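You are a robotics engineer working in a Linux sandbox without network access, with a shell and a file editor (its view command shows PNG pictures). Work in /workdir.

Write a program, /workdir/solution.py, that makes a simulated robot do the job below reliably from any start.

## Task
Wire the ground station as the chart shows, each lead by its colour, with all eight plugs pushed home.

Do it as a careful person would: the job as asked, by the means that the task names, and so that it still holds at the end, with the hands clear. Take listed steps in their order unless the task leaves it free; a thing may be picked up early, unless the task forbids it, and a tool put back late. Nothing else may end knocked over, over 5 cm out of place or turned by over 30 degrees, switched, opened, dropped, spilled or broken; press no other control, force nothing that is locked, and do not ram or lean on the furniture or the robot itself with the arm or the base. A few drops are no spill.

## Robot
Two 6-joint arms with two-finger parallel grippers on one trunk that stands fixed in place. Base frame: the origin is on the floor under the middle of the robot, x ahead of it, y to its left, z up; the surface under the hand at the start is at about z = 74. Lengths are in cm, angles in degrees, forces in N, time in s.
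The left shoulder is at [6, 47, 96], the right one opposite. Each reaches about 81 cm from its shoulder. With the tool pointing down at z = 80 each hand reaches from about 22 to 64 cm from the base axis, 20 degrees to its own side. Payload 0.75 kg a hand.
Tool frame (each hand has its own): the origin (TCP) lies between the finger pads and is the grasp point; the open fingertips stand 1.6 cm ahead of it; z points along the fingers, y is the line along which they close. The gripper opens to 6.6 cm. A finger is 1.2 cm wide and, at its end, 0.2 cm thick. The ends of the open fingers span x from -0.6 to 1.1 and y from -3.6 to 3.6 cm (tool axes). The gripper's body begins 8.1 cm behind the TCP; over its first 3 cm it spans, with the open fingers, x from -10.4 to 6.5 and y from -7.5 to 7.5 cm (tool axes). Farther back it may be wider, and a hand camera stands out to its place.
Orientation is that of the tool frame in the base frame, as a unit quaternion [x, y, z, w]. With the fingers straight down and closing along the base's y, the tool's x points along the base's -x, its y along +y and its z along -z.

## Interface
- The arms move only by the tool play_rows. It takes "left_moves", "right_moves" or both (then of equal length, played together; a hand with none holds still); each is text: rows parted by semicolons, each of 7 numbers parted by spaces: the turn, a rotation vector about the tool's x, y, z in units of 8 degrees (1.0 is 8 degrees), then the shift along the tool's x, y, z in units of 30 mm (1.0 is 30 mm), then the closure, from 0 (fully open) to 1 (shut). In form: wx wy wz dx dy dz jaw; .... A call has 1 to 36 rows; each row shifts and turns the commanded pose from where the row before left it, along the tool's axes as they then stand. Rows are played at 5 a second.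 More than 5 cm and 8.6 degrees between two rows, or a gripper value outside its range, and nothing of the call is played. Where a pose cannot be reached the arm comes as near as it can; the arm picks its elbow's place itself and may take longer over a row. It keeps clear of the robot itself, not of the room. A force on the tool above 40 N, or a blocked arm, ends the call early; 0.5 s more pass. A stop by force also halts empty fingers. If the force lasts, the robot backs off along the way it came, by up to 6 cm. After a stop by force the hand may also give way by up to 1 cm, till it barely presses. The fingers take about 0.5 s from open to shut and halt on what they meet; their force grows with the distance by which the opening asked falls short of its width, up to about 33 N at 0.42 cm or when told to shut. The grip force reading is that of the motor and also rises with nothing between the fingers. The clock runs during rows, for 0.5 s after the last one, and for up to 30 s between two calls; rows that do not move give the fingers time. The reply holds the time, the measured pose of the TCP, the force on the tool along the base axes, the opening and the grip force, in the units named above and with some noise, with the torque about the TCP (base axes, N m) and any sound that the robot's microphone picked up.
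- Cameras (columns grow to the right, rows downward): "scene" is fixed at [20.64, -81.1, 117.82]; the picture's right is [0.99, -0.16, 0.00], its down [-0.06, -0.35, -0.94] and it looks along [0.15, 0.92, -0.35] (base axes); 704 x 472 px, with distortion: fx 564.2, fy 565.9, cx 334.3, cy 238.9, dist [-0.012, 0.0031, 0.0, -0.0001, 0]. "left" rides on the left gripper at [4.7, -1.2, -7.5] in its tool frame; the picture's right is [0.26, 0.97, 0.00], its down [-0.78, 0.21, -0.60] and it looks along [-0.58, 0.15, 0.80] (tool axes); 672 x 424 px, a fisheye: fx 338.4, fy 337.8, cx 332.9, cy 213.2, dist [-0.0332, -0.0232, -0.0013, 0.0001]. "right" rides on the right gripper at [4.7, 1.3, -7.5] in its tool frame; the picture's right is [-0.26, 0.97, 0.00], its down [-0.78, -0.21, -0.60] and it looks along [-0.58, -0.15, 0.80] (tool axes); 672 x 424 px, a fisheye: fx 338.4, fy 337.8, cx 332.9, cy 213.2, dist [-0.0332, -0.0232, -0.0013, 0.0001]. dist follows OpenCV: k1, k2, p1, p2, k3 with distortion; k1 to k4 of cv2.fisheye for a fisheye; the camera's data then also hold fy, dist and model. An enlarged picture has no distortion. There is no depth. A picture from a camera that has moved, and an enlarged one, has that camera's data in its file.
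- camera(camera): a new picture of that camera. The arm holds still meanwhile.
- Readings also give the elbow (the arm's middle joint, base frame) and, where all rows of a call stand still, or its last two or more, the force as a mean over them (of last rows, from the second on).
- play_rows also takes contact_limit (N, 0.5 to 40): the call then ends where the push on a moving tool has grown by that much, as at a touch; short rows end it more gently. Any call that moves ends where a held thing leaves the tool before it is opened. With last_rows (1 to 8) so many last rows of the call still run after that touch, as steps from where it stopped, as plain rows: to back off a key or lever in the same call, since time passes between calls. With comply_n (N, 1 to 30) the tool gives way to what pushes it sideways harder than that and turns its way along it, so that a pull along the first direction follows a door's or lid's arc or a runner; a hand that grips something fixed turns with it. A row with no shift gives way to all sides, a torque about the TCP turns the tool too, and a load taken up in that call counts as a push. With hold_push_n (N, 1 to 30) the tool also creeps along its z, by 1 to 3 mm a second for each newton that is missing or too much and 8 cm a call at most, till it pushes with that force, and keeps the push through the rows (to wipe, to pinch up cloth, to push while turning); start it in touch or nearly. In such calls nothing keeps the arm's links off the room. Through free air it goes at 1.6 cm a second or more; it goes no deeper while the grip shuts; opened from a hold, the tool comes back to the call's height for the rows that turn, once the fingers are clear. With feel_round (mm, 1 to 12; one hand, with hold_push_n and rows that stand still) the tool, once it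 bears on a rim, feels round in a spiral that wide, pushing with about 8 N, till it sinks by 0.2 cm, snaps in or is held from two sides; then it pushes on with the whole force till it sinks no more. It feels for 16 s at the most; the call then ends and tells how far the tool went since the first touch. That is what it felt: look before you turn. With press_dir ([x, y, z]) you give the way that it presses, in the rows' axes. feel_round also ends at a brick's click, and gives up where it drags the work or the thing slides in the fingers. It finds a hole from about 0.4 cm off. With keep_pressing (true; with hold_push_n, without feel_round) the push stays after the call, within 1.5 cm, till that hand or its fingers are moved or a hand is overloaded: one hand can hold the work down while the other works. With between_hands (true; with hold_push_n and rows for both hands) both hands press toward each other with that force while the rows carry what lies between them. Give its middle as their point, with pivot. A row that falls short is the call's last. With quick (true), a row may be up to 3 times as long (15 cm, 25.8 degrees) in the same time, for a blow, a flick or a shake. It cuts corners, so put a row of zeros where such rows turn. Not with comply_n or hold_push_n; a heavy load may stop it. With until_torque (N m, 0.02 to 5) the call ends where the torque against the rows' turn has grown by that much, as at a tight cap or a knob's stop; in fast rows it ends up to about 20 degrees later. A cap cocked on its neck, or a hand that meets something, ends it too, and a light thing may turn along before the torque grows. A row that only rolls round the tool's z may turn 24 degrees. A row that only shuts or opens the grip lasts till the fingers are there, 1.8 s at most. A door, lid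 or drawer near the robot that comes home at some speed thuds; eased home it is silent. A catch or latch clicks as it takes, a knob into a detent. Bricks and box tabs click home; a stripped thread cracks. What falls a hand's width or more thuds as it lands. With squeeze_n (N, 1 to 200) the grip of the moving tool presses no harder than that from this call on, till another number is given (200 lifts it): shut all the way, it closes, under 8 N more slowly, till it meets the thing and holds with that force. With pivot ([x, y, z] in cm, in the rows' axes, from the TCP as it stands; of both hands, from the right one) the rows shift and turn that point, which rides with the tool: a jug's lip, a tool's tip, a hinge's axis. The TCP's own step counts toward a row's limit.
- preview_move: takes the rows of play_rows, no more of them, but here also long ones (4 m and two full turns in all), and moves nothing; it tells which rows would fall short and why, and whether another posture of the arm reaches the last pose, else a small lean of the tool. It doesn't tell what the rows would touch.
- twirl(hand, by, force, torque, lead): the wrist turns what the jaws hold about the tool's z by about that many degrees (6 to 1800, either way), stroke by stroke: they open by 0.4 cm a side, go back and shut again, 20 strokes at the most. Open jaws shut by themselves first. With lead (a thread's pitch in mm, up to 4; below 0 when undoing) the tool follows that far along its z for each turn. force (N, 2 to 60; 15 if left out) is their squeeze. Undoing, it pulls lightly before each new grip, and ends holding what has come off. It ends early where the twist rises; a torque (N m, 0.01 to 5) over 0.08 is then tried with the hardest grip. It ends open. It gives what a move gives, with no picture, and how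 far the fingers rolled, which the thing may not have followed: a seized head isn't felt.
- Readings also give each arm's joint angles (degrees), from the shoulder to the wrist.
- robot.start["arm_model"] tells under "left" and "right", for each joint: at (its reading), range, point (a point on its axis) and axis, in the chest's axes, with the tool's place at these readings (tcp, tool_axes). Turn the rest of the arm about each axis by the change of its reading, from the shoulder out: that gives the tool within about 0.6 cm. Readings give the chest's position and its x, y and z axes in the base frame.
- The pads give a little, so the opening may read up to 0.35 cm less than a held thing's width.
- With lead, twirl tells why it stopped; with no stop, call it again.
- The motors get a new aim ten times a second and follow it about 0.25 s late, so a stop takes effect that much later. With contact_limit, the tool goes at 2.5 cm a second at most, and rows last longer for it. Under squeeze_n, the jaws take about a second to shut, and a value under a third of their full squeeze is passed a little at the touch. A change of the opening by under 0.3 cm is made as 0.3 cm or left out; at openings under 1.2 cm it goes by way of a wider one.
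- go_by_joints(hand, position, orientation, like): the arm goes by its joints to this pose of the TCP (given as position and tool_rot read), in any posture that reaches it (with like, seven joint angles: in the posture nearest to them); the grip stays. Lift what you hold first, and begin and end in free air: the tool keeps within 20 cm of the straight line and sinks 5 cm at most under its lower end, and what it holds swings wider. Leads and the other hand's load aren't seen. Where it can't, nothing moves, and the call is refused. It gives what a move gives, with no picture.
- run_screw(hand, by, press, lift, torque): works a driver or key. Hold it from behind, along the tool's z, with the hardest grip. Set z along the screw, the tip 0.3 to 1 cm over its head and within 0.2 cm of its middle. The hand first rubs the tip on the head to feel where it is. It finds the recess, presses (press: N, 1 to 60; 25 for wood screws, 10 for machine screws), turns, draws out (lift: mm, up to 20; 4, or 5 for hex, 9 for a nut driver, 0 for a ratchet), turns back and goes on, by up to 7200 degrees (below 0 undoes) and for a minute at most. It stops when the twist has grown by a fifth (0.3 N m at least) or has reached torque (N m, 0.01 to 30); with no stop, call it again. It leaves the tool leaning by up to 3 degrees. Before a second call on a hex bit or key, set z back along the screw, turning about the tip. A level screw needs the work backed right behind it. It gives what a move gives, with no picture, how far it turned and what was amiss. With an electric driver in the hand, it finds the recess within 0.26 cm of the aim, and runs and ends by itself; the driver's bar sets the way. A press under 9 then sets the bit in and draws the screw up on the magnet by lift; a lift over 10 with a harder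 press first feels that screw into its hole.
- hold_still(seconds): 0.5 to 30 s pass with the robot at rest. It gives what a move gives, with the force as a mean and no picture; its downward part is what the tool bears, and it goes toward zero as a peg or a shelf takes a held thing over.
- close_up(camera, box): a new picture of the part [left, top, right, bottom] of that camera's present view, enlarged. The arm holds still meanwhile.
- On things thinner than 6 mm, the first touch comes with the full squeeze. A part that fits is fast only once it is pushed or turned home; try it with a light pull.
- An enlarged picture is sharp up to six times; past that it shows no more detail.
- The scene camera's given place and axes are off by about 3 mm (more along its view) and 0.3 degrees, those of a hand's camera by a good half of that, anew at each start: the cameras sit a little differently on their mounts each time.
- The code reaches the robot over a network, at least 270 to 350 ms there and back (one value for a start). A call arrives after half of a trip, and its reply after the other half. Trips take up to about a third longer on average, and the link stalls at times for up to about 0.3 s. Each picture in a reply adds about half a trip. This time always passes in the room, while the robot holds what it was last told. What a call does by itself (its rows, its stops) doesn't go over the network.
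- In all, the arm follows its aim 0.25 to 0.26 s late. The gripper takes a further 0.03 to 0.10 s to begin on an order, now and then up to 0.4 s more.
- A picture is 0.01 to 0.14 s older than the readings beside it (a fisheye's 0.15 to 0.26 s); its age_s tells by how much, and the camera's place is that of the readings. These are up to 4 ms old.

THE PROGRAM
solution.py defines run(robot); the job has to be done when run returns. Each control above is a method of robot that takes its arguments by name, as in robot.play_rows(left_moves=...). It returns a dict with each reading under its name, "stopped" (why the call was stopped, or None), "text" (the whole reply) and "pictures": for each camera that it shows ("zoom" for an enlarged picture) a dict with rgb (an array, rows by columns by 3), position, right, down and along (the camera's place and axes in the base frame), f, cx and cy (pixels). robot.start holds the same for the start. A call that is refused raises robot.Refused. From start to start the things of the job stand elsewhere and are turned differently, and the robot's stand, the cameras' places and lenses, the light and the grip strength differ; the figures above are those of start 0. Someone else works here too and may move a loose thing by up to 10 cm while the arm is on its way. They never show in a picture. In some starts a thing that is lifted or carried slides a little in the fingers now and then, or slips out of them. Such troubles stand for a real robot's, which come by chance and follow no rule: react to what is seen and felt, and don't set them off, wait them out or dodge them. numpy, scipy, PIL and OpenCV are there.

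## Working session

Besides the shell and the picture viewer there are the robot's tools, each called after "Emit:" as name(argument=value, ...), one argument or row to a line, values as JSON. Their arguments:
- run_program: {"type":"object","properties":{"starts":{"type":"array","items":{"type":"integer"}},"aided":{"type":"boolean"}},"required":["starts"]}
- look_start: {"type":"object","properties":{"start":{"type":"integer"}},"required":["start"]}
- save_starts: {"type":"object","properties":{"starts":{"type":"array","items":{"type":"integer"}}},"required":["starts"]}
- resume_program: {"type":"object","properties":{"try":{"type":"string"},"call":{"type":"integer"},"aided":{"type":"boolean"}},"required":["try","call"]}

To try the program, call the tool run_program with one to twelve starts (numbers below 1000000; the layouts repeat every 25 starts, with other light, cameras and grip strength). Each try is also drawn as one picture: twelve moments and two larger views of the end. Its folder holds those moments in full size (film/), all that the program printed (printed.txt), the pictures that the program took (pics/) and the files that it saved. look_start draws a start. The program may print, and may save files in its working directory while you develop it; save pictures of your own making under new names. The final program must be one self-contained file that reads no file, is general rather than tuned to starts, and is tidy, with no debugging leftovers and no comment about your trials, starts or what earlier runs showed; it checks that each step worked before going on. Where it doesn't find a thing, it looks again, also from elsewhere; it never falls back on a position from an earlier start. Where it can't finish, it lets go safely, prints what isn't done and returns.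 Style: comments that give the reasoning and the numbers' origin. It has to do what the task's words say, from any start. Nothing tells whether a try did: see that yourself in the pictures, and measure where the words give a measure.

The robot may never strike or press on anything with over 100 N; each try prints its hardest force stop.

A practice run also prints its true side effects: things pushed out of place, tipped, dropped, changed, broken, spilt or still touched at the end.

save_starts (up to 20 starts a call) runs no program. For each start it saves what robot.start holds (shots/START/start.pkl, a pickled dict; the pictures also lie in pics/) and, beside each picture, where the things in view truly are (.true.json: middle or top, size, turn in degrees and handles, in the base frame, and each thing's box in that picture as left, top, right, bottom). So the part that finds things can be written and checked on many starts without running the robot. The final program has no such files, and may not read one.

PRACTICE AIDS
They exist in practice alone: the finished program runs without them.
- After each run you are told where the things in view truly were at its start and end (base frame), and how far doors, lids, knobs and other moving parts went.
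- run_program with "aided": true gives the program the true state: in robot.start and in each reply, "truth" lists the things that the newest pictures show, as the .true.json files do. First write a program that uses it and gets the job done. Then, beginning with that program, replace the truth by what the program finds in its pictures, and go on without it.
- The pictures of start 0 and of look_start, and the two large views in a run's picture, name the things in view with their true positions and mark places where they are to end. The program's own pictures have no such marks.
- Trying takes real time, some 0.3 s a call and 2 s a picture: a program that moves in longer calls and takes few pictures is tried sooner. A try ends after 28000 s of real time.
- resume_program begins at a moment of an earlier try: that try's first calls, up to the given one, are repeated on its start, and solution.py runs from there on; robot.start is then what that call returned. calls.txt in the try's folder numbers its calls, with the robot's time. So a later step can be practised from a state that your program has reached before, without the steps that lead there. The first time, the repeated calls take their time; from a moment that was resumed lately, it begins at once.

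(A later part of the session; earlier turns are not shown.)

View /workdir/pics/a.png

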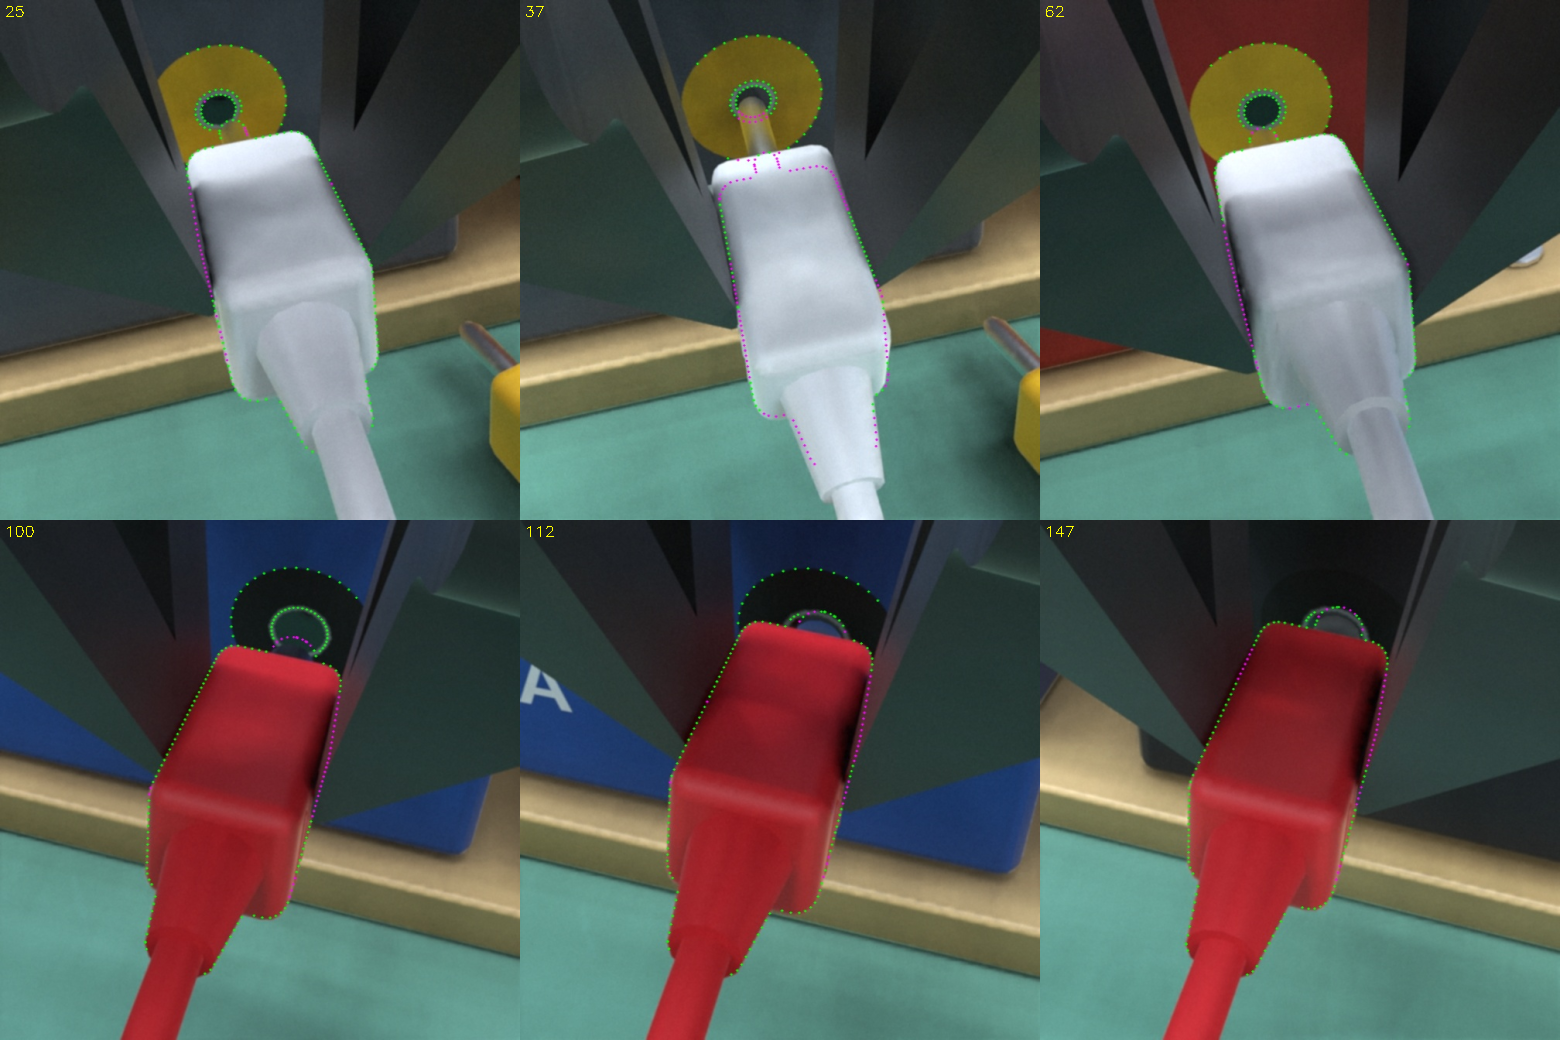

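```bash
cd /workdir && ls dev runs && wc -l dev/part1.py dev/part2.py dev/dbg.py && cat dev/part1.py
```

```text
dev:
__pycache__
carve.py
carve2.py
col.py
core.py
dbg.py
fing.pkl
kin.py
lib0.py
ov.py
part1.py
part2.py
plugposes.pkl
sfm.py
sfm2.py
sfm3.py
stations.pkl
t_ba.py
t_find.py
t_fing.py
t_joint.py
t_joint2.py
t_k.py
t_plug.py
t_plug2.py
t_rim.py
t_scene.py
t_show.py
t_station.py
tl.py
tools.py
view.py
vis.py
wire.py

runs:
003_start0
004_start0
005_start0
006_start0
006_start14
006_start18
006_start22
006_start5
006_start6
006_start7
006_start9
007_start0
007_start7
008_start0
009_start0
010_start0
011_start0
  607 dev/part1.py
  200 dev/part2.py
   69 dev/dbg.py
  876 total
from collections import namedtuple

import cv2
import numpy as np
from scipy.ndimage import gaussian_filter1d, maximum_filter
from scipy.spatial.transform import Rotation

# ---------------------------------------------------------------- the things
TABLE_Z = 74.0
SOCKET_Z = 4.41
SOCKETS = {"POWER OUT A": 21.7, "POWER OUT B": 16.87, "RECEIVER DC IN": 9.5, "RECEIVER AV OUT": 4.63,
           "MONITOR DC IN": -3.38, "MONITOR AV IN": -9.36, "RECORDER AV IN": -16.93, "RECORDER AV OUT": -21.7}
RING = 0.895
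BOARD_X, BOARD_Y, BOARD_Z = (-0.4, 9.2), (-26.15, 26.85), 1.0
BOX_DEPTH = 8.0
BOXES = [("blue", 14.04, 24.38, 8.0), ("dark", 1.94, 12.18, 7.4), ("dark", -12.65, 0.08, 7.5), ("red", -24.2, -14.3, 7.4)]

BODY_LONG, BODY_WIDE, BODY_ROUND = 1.3, 0.7, 0.22
BOOT, BOOT_WIDE, BOOT_NARROW, CORD = 1.01, 0.465, 0.30, 0.21
Pin = namedtuple("Pin", "length radius")
PINS = {"black": Pin(1.0, 0.275), "red": Pin(1.0, 0.275), "yellow": Pin(1.4, 0.16), "white": Pin(1.4, 0.16)}

FINGER = np.array([[0.95, 0, 1.65], [-0.2, 0, 1.65], [-3.4, 1.0, -4.7], [-1.8, 0.9, -6.9], [-5.1, 6.0, -7.1], [2.2, 3.8, -4.7],
                   [2.5, 3.0, -5.0], [-3.6, 1.6, -3.4], [0.6, 2.8, -9.0]])


# ---------------------------------------------------------------- frames
def frame(turn=np.eye(3), shift=(0, 0, 0)):
    pose = np.eye(4)
    pose[:3, :3], pose[:3, 3] = turn, shift
    return pose


def turned(axes, degrees):
    return Rotation.from_euler(axes, degrees, degrees=True).as_matrix()


def place(pose, points):
    return np.asarray(points, float) @ pose[:3, :3].T + pose[:3, 3]


def inverse(pose):
    return frame(pose[:3, :3].T, -pose[:3, :3].T @ pose[:3, 3])


def nudged(pose, step, pivot=np.zeros(3)):
    """The pose turned by step[:3] (degrees, about the pivot) and shifted by step[3:], in its own axes."""
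    turn = cv2.Rodrigues(np.radians(np.asarray(step[:3], float)))[0]
    return pose @ frame(turn, pivot - turn @ pivot + step[3:])


def turn_between(a, b):
    """The rotation vector in degrees that takes pose a's axes to pose b's, in a's axes."""
    return Rotation.from_matrix(a[:3, :3].T @ b[:3, :3]).as_rotvec(degrees=True)


def heading(pose):
    return np.degrees(np.arctan2(pose[1, 0], pose[0, 0]))


def apart(a, b):
    return np.linalg.norm(a[:3, 3] - b[:3, 3])


def pose_of_camera(picture):
    return frame(Rotation.from_matrix(np.array([picture[axis] for axis in ("right", "down", "along")]).T).as_matrix(), picture["position"])


def unit(v):
    return v / np.maximum(np.linalg.norm(v, axis=-1, keepdims=True), 1e-9)


def grid(*axes):
    return np.stack(np.meshgrid(*axes, indexing="ij"), -1).reshape(-1, len(axes)).astype(float)


def hull_of(points):
    """Indices of those points (camera frame) that make up their convex outline as the camera sees it."""
    return cv2.convexHull((points[:, :2] / points[:, 2:]).astype(np.float32), returnPoints=False)[:, 0]


def covered(points, body, margin=0.0):
    """Which points (camera frame) line up with a convex body, grown by a margin in radians."""
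    corners = body[hull_of(body)]
    corners = corners[:, :2] / corners[:, 2:]
    sides = unit(np.roll(corners, -1, 0) - corners)
    inward = np.stack([-sides[:, 1], sides[:, 0]], 1)
    flat = points[..., :2] / np.maximum(points[..., 2:], 1e-3)
    return (flat @ inward.T - (corners * inward).sum(1)).min(-1) > -margin


# ---------------------------------------------------------------- pictures
TABLE_RGB = np.array([95.0, 150.0, 138.0])


def ramp(value, none, full):
    return np.clip((value - none) / (full - none), 0, 1)


def likeness(rgb, colour):
    """How much each balanced pixel looks like a colour, from 0 to 1."""
    r, g, b = rgb[..., 0] + 1, rgb[..., 1] + 1, rgb[..., 2] + 1
    green, warm = (g - r) / (g + r), (g - b) / (g + b)
    if colour == "green":
        return ramp(green, 0.09, 0.15) * ramp(warm, -0.12, -0.06) * ramp(g, 45, 70)
    if colour == "red":
        return ramp(green, -0.2, -0.38) * ramp(r, 45, 75)
    if colour == "yellow":
        return ramp(warm, 0.25, 0.42) * ramp(green, -0.3, -0.2) * ramp(r, 50, 80)
    if colour == "white":
        return ramp(np.abs(green), 0.14, 0.07) * ramp(np.abs(warm), 0.15, 0.08) * ramp(g, 75, 110)
    if colour == "blue":
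        return ramp((b - r) / (b + r), 0.3, 0.45) * ramp(warm, -0.1, -0.2)
    if colour == "wood":
        return ramp(warm, 0.05, 0.12) * ramp(warm, 0.45, 0.35) * ramp(green, 0.06, 0.0) * ramp(green, -0.25, -0.17)
    dark = ramp(np.maximum(np.maximum(r, g), b), 125, 90)
    if colour == "dark":
        return dark * ramp(green, -0.3, -0.15) * ramp(warm, -0.25, -0.15)
    return dark * ramp(green, -0.3, -0.15) * ramp(warm, -0.25, -0.15) * np.maximum(ramp(green, 0.19, 0.11), ramp(g, 65, 45))


class View:
    """One picture, with the convex bodies that block its sight. All points are in the camera's frame."""

    def __init__(self, picture, blockers=()):
        rgb = picture["rgb"].astype(np.float32)
        some = rgb[::4, ::4].reshape(-1, 3)
        table = some[(some[:, 1] > 1.3 * some[:, 0]) & (some[:, 1] > some[:, 2]) & (some[:, 1] > 70)]
        if len(table) > 0.02 * len(some):
            rgb *= (TABLE_RGB / np.median(table, 0)).astype(np.float32)
        self.rgb = cv2.GaussianBlur(rgb, (0, 0), 0.6)
        self.f = picture["f"]
        self.focal = np.array([self.f, picture.get("fy", self.f)])
        self.centre = np.array([picture["cx"], picture["cy"]])
        self.fisheye = picture["dist"] if picture.get("model") == "fisheye" else None
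        # What reaches behind the lens is out of the picture; pressed forward, it leaves the outline in view as it is.
        self.blockers = [np.maximum(body, [-np.inf, -np.inf, 0.1]) for body in blockers if body[:, 2].max() > 1]

    def pixels(self, points):
        if self.fisheye is None:
            flat = points[..., :2] / np.maximum(points[..., 2:], 1e-3)
        else:
            aside = np.maximum(np.linalg.norm(points[..., :2], axis=-1, keepdims=True), 1e-9)
            angle = np.minimum(np.arctan2(aside, points[..., 2:]), 1.3)
            flat = points[..., :2] / aside * angle * np.polyval([*self.fisheye[::-1], 1], angle ** 2)
        return flat * self.focal + self.centre

    def shows(self, points, margin=0.015):
        """Which points lie in the picture and not behind a blocker."""
        px = self.pixels(points)
        rows, columns = self.rgb.shape[:2]
        seen = (px > 2).all(-1) & (px < [columns - 3, rows - 3]).all(-1) & (points[..., 2] > 1)
        if self.fisheye is not None:
            seen &= np.linalg.norm(px - self.centre, axis=-1) < 0.48 * columns
        if margin is not None:
            for body in self.blockers:
                seen &= ~covered(points, body, margin)
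        return seen

    def sample(self, px, image=None):
        image = self.rgb if image is None else image
        flat = px.reshape(-1, 2).astype(np.float32)
        padded = np.resize(flat, (-(-len(flat) // 1024), 1024, 2))
        values = cv2.remap(image, padded, None, cv2.INTER_LINEAR, borderMode=cv2.BORDER_REPLICATE)
        return values.reshape(-1, *image.shape[2:])[:len(flat)].reshape(*px.shape[:-1], *image.shape[2:])


# ---------------------------------------------------------------- fitting outlines
Edge = namedtuple("Edge", "points along outward response weight")
Fit = namedtuple("Fit", "pose shares")


def slope(profile):
    return gaussian_filter1d(profile, 1.0, axis=1, order=1, mode="nearest")


def drop_in(*mix):
    """Response to an edge across which this mix of red, green and blue falls."""
    return lambda profile: -slope(profile @ unit(np.array(mix, float)))


def any_change(profile):
    return np.linalg.norm(slope(profile), axis=-1)


def light_line(profile):
    return -2 * gaussian_filter1d(profile.mean(-1), 1.5, axis=1, order=2, mode="nearest")


def leaving(colour):
    """Response to any change of colour that has the given colour on its inner side."""
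    def response(profile):
        like = likeness(profile, colour)
        inner = np.pad(like, ((0, 0), (3, 0)), "edge")[:, :-3]
        outer = np.pad(like, ((0, 0), (0, 3)), "edge")[:, 3:]
        return any_change(profile) * inner * (1 - 0.8 * outer)
    return response


def line(a, b, outward, response, weight=1.0, spacing=0.5):
    a, b = np.array(a, float), np.array(b, float)
    points = np.linspace(a, b, max(2, int(np.linalg.norm(b - a) / spacing)))
    return Edge(points, np.tile(unit(b - a), (len(points), 1)), np.tile(outward, (len(points), 1)), response, weight)


def circle(centre, radius, response, weight=1.0, count=40):
    angle = np.arange(count) * 2 * np.pi / count
    outward = np.stack([0 * angle, np.cos(angle), np.sin(angle)], 1)
    return Edge(centre + radius * outward, np.cross([1, 0, 0], outward), outward, response, weight)


def find_edge(view, pose, edge, reach, margin):
    """Look across an edge, up to reach (cm) either way. Gives the model points in view, where the picture has
    each, the direction looked along, the pixels to a cm there and how clear the find is (0 to 1)."""
    points = place(pose, edge.points)
    seen = view.shows(points, margin)
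    points, turn = points[seen], pose[:3, :3].T
    if not len(points):
        return None
    px = view.pixels(points)
    along = unit(view.pixels(points + 0.01 * edge.along[seen] @ turn) - px)
    normal = along[:, ::-1] * [1, -1]
    normal *= np.sign(((view.pixels(points + 0.01 * edge.outward[seen] @ turn) - px) * normal).sum(1))[:, None]
    scale = view.f / np.linalg.norm(points, axis=1)
    stride = np.maximum(reach * scale / 12, 0.6)
    steps = np.arange(-14, 15)
    across = px[:, None] + (stride[:, None] * steps)[..., None] * normal[:, None]
    side = (along * np.maximum(stride, 1)[:, None])[:, None]
    response = edge.response(sum(view.sample(across + k * side) for k in (-1, 0, 1)) / 3)
    # Of two like edges the nearer one is meant.
    nearness = np.exp(-0.5 * (steps * (stride / (reach * scale))[:, None]) ** 2)
    best = np.clip((response * nearness)[:, 2:-2].argmax(1) + 2, 2, len(steps) - 3)
    rows = np.arange(len(best))
    best = best + np.stack([response[rows, best + k] for k in (-1, 0, 1)]).argmax(0) - 1
    before, peak, after = (response[rows, best + k] for k in (-1, 0, 1))
    between = np.clip(0.5 * (before - after) / np.minimum(before - 2 * peak + after, -1e-6), -1, 1)
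    found = px + normal * ((steps[best] + between) * stride)[:, None]
    return edge.points[seen], found, normal, scale, ramp(peak, 1.5, 5.0)


def fit_outline(view, prior, outline, spread, reaches, pivot=np.zeros(3), start=None, margin=0.015):
    """Move a model (pose: model to camera) till its outline lies on the picture's edges. outline(pose) gives
    named edges; spread is how far the prior may be off (three turns about the pivot, three shifts). Gives the
    pose and, for each edge, how many of its points are in view and how many of those found their match."""
    step = np.zeros(6) if start is None else np.array(start, float)
    stiffness = np.diag(1 / np.array(spread, float) ** 2)
    shares = {}
    for reach in reaches:
        pose = nudged(prior, step, pivot)
        edges = outline(pose)
        finds = {name: find_edge(view, pose, edge, reach, margin) for name, edge in edges.items()}
        finds = {name: find for name, find in finds.items() if find}
        if not finds:
            return Fit(pose, {})
        points, found, normal, scale, clear = (np.concatenate(part) for part in zip(*finds.values()))
        names = np.concatenate([[name] * len(find[0]) for name, find in finds.items()])
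        weight = clear * np.concatenate([[edges[name].weight] * len(find[0]) for name, find in finds.items()])
        noise = np.maximum(reach * scale / 5, 0.6)

        def misfit(trial):
            return ((view.pixels(place(nudged(prior, trial, pivot), points)) - found) * normal).sum(1) / noise

        for softness in (4.0, 2.0, 1.0, 1.0):
            miss = misfit(step)
            jacobian = np.stack([(misfit(step + 0.01 * axis) - miss) / 0.01 for axis in np.eye(6)], 1)
            trust = (weight / (1 + (miss / softness) ** 2) ** 2)[:, None] * jacobian
            step = step - np.linalg.solve(trust.T @ jacobian + stiffness, trust.T @ miss + stiffness @ step)
        matched = (np.abs(misfit(step)) < 2) & (clear > 0.3)
        shares = {name: (int(matched[names == name].sum()), int((names == name).sum())) for name in finds}
        fit_outline.last = (found, matched, clear, view.pixels(place(nudged(prior, step, pivot), points)), names, step)
    return Fit(nudged(prior, step, pivot), shares)


def matched(fit, *prefixes):
    """How many points of the edges whose names begin so were matched, and which share of those in view that is."""
    counts = [count for name, count in fit.shares.items() if name.startswith(prefixes or "")]
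    good, seen = np.sum(counts + [(0, 0)], 0)
    return good, good / max(seen, 1)


# ---------------------------------------------------------------- the station
def socket_centre(name):
    return np.array([0.0, SOCKETS[name], SOCKET_Z])


def socket_outline(name, enlarged):
    """A socket's printed ring and, for an enlarged picture, the light rim of its hole, which stands out a little."""
    centre = socket_centre(name)
    rim = centre - [0.035, 0, 0]
    if "AV" in name:
        edges = {"ring": circle(centre, RING, drop_in(0.3, 1, -1), 2.0)}
        small = {"rim": circle(rim, 0.298, drop_in(-0.5, -0.3, 1), count=24), "hole": circle(rim, 0.225, drop_in(-1, -1, 0), count=24)}
    else:
        # The receiver's black ring hardly shows on its black case.
        edges = {} if "RECEIVER" in name else {"ring": circle(centre, RING, drop_in(0, -0.5, -1), 2.0)}
        small = {"rim": circle(rim, 0.358, light_line, 2.0)}
    return {f"{part} {name}": edge for part, edge in {**edges, **(small if enlarged else {})}.items()}


def station_outline(free_sockets):
    front, (right, left) = BOARD_X[0], BOARD_Y
    wood = drop_in(1, -0.5, -0.5)
    edges = {"board front": line([front, right, 0], [front, left, 0], [-1, 0, -1], wood),
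             "board left": line([0, left, BOARD_Z], [4, left, BOARD_Z], [0, 1, 0], wood, 0.5),
             "board right": line([0, right, BOARD_Z], [4, right, BOARD_Z], [0, -1, 0], wood, 0.5)}
    for index, (_, low, high, _) in enumerate(BOXES):
        edges[f"box {index}"] = line([0.21, low + 0.5, BOARD_Z], [0.21, high - 0.5, BOARD_Z], [-1, 0, -1], drop_in(0, -1, 0), 0.5)
< truncated lines 367-387 >
...loat32), (0, 0), blur) for colour, _ in patches}

    def score(poses):
        total = 0
        for colour, points in patches:
            seen = np.einsum("hij,nj->hni", poses[:, :3, :3], points) + poses[:, None, :3, 3]
            total = total + np.where(view.shows(seen), view.sample(view.pixels(seen), maps[colour]), 0.3).mean(1)
        return total / len(patches)
    return score


def climb(score, prior, spread, pivot=np.zeros(3), rounds=8):
    """The step from the prior that scores best, by drawing ever closer round the best ones so far."""
    random = np.random.default_rng(0)
    spread = np.array(spread, float)
    middle, width = np.zeros(6), spread.copy()
    for _ in range(rounds):
        steps = middle + width * random.normal(size=(120, 6))
        scores = score(np.array([nudged(prior, step, pivot) for step in steps])) - 0.004 * ((steps / spread) ** 2).sum(1)
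        best = steps[np.argsort(-scores)[:12]]
        middle, width = best.mean(0), 0.4 * width + 0.6 * best.std(0)
    return middle


def search_station(view, camera):
    """The station's rough pose on the table, from the colours of its parts."""
    trials = np.array([frame(turned("z", yaw), [x, y, TABLE_Z])
                       for x, y, yaw in grid(np.arange(40, 68, 1.5), np.arange(-30, 30, 1.5), np.arange(-30, 31, 5))])
    return trials[station_scorer(view, 5)(inverse(camera) @ trials).argmax()]


def fit_station(view, prior, free_sockets, turn_spread, shift_spread):
    """The station's pose in the camera's frame. The turn is about the camera, whose axes are less sure than its place."""
    pivot = inverse(prior)[:3, 3]
    spread = [turn_spread] * 3 + list(np.broadcast_to(shift_spread, 3))
    start = climb(station_scorer(view, 2.5), prior, spread, pivot)
    edges = station_outline(free_sockets)
    return fit_outline(view, prior, lambda _: edges, spread, (0.7, 0.5, 0.3, 0.2, 0.15), pivot, start)


# ---------------------------------------------------------------- the plugs
def disc(x, radius):
    angle = np.radians(np.arange(0, 360, 15))
    return np.stack([np.full_like(angle, x), radius * np.cos(angle), radius * np.sin(angle)], 1)


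def plug_parts(colour):
    """Body, boot, pin and the cord's beginning as convex clouds; x runs toward the pin from the body's middle."""
    ball = np.vstack([disc(np.sin(a), np.cos(a)) for a in np.radians(np.arange(-90, 91, 15))])
    corners = grid(*[[BODY_ROUND - half, half - BODY_ROUND] for half in (BODY_LONG, BODY_WIDE, BODY_WIDE)])
    tip, radius, tail = BODY_LONG + PINS[colour].length, PINS[colour].radius, -BODY_LONG - BOOT
    return {"body": (corners[:, None] + BODY_ROUND * ball).reshape(-1, 3),
            "boot": np.vstack([disc(-BODY_LONG, BOOT_WIDE), disc(tail, BOOT_NARROW)]),
            "pin": np.vstack([disc(BODY_LONG, radius), disc(tip - 0.12, radius), disc(tip, radius - 0.08)]),
            "cord": np.vstack([disc(tail, CORD), disc(tail - 1.2, CORD + 0.05)])}


def plug_outline(colour):
    parts = plug_parts(colour)

    def outline(pose):
        seen = {name: place(pose, cloud) for name, cloud in parts.items()}
        edges = {}
        for name, response, weight in (("body", leaving(colour), 1.0), ("boot", leaving(colour), 1.0), ("pin", any_change, 0.3)):
            corners = parts[name][hull_of(seen[name])]
            sides = np.roll(corners, -1, 0) - corners
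            marks = np.concatenate([[0], np.cumsum(np.linalg.norm(sides, axis=1))])
            at = np.arange(0, marks[-1], 0.08)
            side = np.searchsorted(marks, at, "right") - 1
            along = unit(sides[side])
            points = corners[side] + along * (at - marks[side])[:, None]
            bare = ~np.any([covered(place(pose, points), seen[other], 0.004) for other in parts if other != name], 0)
            if bare.any():
                edges[name] = Edge(points[bare], along[bare], points[bare] - corners.mean(0), response, weight)
        return edges
    return outline


def lying(x, y, yaw):
    return frame(turned("z", yaw), [x, y, BODY_WIDE])


class TableMap:
    """A picture laid flat onto the plane through the axes of lying plugs (station frame)."""
    CELL = 0.1

    def __init__(self, view, camera, low, high):
        self.low, self.eye = np.array(low, float), camera[:3, 3]
        xs, ys = (np.arange(a, b, self.CELL) for a, b in zip(low, high))
        points = grid(xs, ys, [BODY_WIDE]).reshape(len(xs), len(ys), 3)
        local = place(inverse(camera), points)
        self.rgb = view.sample(view.pixels(local))
        self.seen = view.shows(local) & ((points[..., 0] < -0.2) | (np.abs(points[..., 1]) > BOARD_Y[1]))

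    def cells(self, points):
        """Row and column at which the picture has these points."""
        flat = self.eye[:2] + (points[..., :2] - self.eye[:2]) * (self.eye[2] - BODY_WIDE) / (self.eye[2] - points[..., 2:])
        return (flat - self.low) / self.CELL

    def stencil(self, parts, pose, corner, size):
        """Weights that sum to 1 over the plug and to -0.5 over each of three zones round it, which must lack its
        colour: beside the body, ahead of it and beside the boot. The last two tell a plug from a line of tape."""
        masks = {}
        for name, cloud in parts.items():
            masks[name] = np.zeros((size, size), np.uint8)
            hull = cv2.convexHull((self.cells(place(pose, cloud)) - corner)[:, ::-1].astype(np.float32))
            cv2.fillConvexPoly(masks[name], np.round(hull * 16).astype(np.int32), 1, shift=4)
        plug = masks["body"] | masks["boot"] | masks["cord"]
        inside = cv2.erode(plug, None) * (2.0 - masks["body"])
        bare = cv2.dilate(plug | masks["pin"], None) == 0
        zones = (bare & (masks[name] > 0) for name in ("beside", "ahead", "behind"))
        return (inside / inside.sum() - sum(0.5 * zone / max(zone.sum(), 1) for zone in zones)).astype(np.float32)

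    def plugs(self, colour):
        """The plugs of a colour as (score, pose), best first. A plug is a patch wider than any cord."""
        like = likeness(self.rgb, colour).astype(np.float32)
        width = cv2.distanceTransform(((like > 0.4) & self.seen).astype(np.uint8), cv2.DIST_L2, 5) * self.CELL
        width = cv2.GaussianBlur(width, (0, 0), 2)
        peaks = np.argwhere((width == maximum_filter(width, 21)) & (width > 0.36) & (width < 1.3))
        reach, play = 45, 10
        like = np.pad(np.where(self.seen, like, np.float32(0.3)), reach + play, constant_values=0.3)
        parts = {name: cloud[::5] for name, cloud in plug_parts(colour).items()}
        parts.update(beside=grid([-1.3, 1.3], [-1.3, 1.3], [-0.7, 0.7]), ahead=grid([1.3, 2.6], [-0.7, 0.7], [-0.7, 0.7]),
                     behind=grid([-3.5, -1.3], [-0.8, 0.8], [-0.3, 0.3]))
        finds = []
        for peak in peaks[np.argsort(np.abs(width[tuple(peaks.T)] - 0.7))][:40]:
            patch = like[peak[0]:, peak[1]:][:2 * (reach + play) + 1, :2 * (reach + play) + 1]

            def best_at(yaw):
                pose = lying(*(self.low + peak * self.CELL), yaw)
                scores = cv2.matchTemplate(patch, self.stencil(parts, pose, peak - reach, 2 * reach + 1), cv2.TM_CCORR)
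                shift = (np.array(np.unravel_index(scores.argmax(), scores.shape)) - play) * self.CELL
                return float(scores.max()), lying(*(pose[:2, 3] + shift), yaw)

            score, pose = max(map(best_at, range(-180, 180, 15)), key=lambda find: find[0])
            if score > 0.4:
                finds.append(max(map(best_at, heading(pose) + np.arange(-9, 10, 3)), key=lambda find: find[0]))
        kept = []
        for score, pose in sorted(finds, key=lambda find: -find[0]):
            if all(apart(pose, other) > 1.3 for _, other in kept):
                kept.append((score, pose))
        return kept


# ---------------------------------------------------------------- an arm
class Stopped(Exception):
    """A move ended early."""


def twist_between(a, b):
    """The shift (cm) and turn (radians) that take pose a to pose b, in the axes that both are given in."""
    return np.concatenate([b[:3, 3] - a[:3, 3], Rotation.from_matrix(b[:3, :3] @ a[:3, :3].T).as_rotvec()])


def twisted(pose, twist):
    return frame(cv2.Rodrigues(twist[3:])[0] @ pose[:3, :3], pose[:3, 3] + twist[:3])


def rows_between(a, b, closure, step):
    """Rows for a straight move, each no longer than step (cm) and turning no more than 3 degrees for each of its cm."""
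    turn, shift = turn_between(a, b), a[:3, :3].T @ (b[:3, 3] - a[:3, 3])
    count = int(np.ceil(max(np.linalg.norm(shift) / step, np.linalg.norm(turn) / (3 * step), 1)))
    return [[*turn / count / 8, *cv2.Rodrigues(np.radians(turn) * k / count)[0].T @ shift / count / 3, closure] for k in range(count)]


class Arm:
    """One arm, moved in the station's frame. Its readings are put right by what its camera sees of the station."""
    JOINTS = [0, 1, 3, 4, 5, 6]
    LAG = np.radians([0.25, 0.7, 0.4])

    def __init__(self, robot, side, station):
        self.robot, self.side, self.sign = robot, side, 1 if side == "left" else -1
        self.base = inverse(station)
        self.model = {key: np.array(value) for key, value in robot.start["arm_model"][side].items()}
        self.chest = self.base @ frame(np.array(robot.start["chest axes"]).T, robot.start["chest position"])
        self.note(robot.start)
        self.mount = inverse(self.read) @ self.base @ pose_of_camera(robot.start["pictures"][side])
        self.command, self.lag, self.closure = self.read, np.zeros(3), 0.0
        self.error = np.zeros(6)

    def note(self, reply):
        self.reply = reply
        self.read = self.base @ frame(Rotation.from_quat(reply[f"{self.side}_tool_rot"]).as_matrix(), reply[f"{self.side}_position"])
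        self.joints = np.array(reply[f"{self.side}_joint angles"], float)
        self.opening = reply[f"{self.side}_width"]
        self.force = self.base[:3, :3] @ reply[f"{self.side}_ft_force"]

    @property
    def pose(self):
        return twisted(self.read, self.error)

    @property
    def camera(self):
        return self.pose @ self.mount

    def place_camera(self, camera):
        self.error = twist_between(self.read, camera @ inverse(self.mount))

    def forward(self, joints):
        """The tool's pose as it would be read at these joint angles, and its twist for a radian of each joint."""
        chain, axes, points = self.chest, [], []
        for k in self.JOINTS:
            axis, point = self.model["axis"][k], self.model["point"][k]
            axes.append(chain[:3, :3] @ axis)
            points.append(place(chain, point))
            turn = cv2.Rodrigues(unit(axis) * np.radians(joints[k] - self.model["at"][k]))[0]
            chain = chain @ frame(turn, point - turn @ point)
        tool = chain @ frame(self.model["tool_axes"].T, self.model["tcp"])
        return tool, np.hstack([np.cross(axes, tool[:3, 3] - points), axes]).T

    def solve(self, aim, joints):
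        """The joint angles next to the given ones that bring the reading to aim, or None."""
        joints, weights = joints.copy(), np.array([1, 1, 1, 20, 20, 20])
        for _ in range(40):
            tool, twists = self.forward(joints)
            miss, twists = weights * twist_between(tool, aim), weights[:, None] * twists
            if np.linalg.norm(miss) < 0.05:
                return joints
            change = np.degrees(twists.T @ np.linalg.solve(twists @ twists.T + 0.5 * np.eye(6), miss))
            joints[self.JOINTS] += change * min(1, 20 / np.abs(change).max())
            joints = np.clip(joints, *self.model["range"].T)
        return None

    def play(self, rows, **options):
        for first in range(0, len(rows), 36):
            text = ";".join(" ".join(f"{value:.5f}" for value in row) for row in rows[first:first + 36])
            self.note(self.robot.play_rows(**{f"{self.side}_moves": text}, **options))
            if self.reply["stopped"]:
                self.command, self.lag = self.read, np.zeros(3)
                return False
        return True

    def still(self, count):
        return [[0, 0, 0, 0, 0, 0, self.closure]] * count

    def move(self, *goals, step=2.0, opening=None, free=True, **options):
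        """Take the tool through the goals; tells whether it got there unhindered. Each big joint trails its command by
        its friction, so the command leads it by that much in the way it is to go."""
        if opening is not None:
            self.closure = 1 - opening / 6.6
        rows, at, joints = [], self.read, self.joints
        for goal in goals:
            aim = twisted(goal, -self.error)
            reached = self.solve(aim, joints)
            joints = joints if reached is None else reached
            twists = self.forward(joints)[1]
            travel = np.linalg.lstsq(twists, twist_between(at, aim), rcond=None)[0][:3]
            moving = np.abs(travel) > np.radians(0.08)
            self.lag = np.where(moving, self.LAG * np.sign(travel), self.lag)
            for end in (at, aim):
                command = twisted(end, twists[:, :3] @ self.lag)
                rows += rows_between(self.command, command, self.closure, step if end is aim else 2.0)
                self.command = command
            at = aim
        done = self.play(rows + self.still(1), **options)
        if done and free:
            # The command can't be read back; where a joint has just run freely, it is known to lie one lag ahead.
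            twists = self.forward(self.joints)[1]
            reckoned = np.linalg.lstsq(twists, twist_between(self.read, self.command), rcond=None)[0][:3]
            self.lag = np.where(np.abs(travel) > np.radians(0.25), self.lag, np.clip(reckoned, -self.LAG, self.LAG))
            self.command = twisted(self.read, twists[:, :3] @ self.lag)
        return done

    def set_opening(self, opening):
        self.closure = 1 - opening / 6.6
        self.play(self.still(5))

    def look(self, blockers=(), close_on=None):
        """A view from the hand's camera; with close_on (points in the station's frame), enlarged round them."""
        to_camera = inverse(self.camera)
        fingers = [place(self.pose, (FINGER + [0, self.opening / 2, 0]) * [1, side, 1]) for side in (1, -1)]
        blockers = [place(to_camera, body) for body in (*fingers, *blockers)]
        if close_on is None:
            return View(self.robot.camera(camera=self.side)["pictures"][self.side], blockers)
        whole = View(self.robot.start["pictures"][self.side])
        px, size = whole.pixels(place(to_camera, close_on)), np.array(whole.rgb.shape[1::-1])
        half = np.clip(np.ptp(px, axis=0).max() / 2 + 15, 56, 150)
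        middle = np.clip((px.min(0) + px.max(0)) / 2, half, size - half)
        box = [int(value) for value in (*(middle - half), *(middle + half))]
        return View(self.robot.close_up(camera=self.side, box=box)["pictures"]["zoom"], blockers)
```

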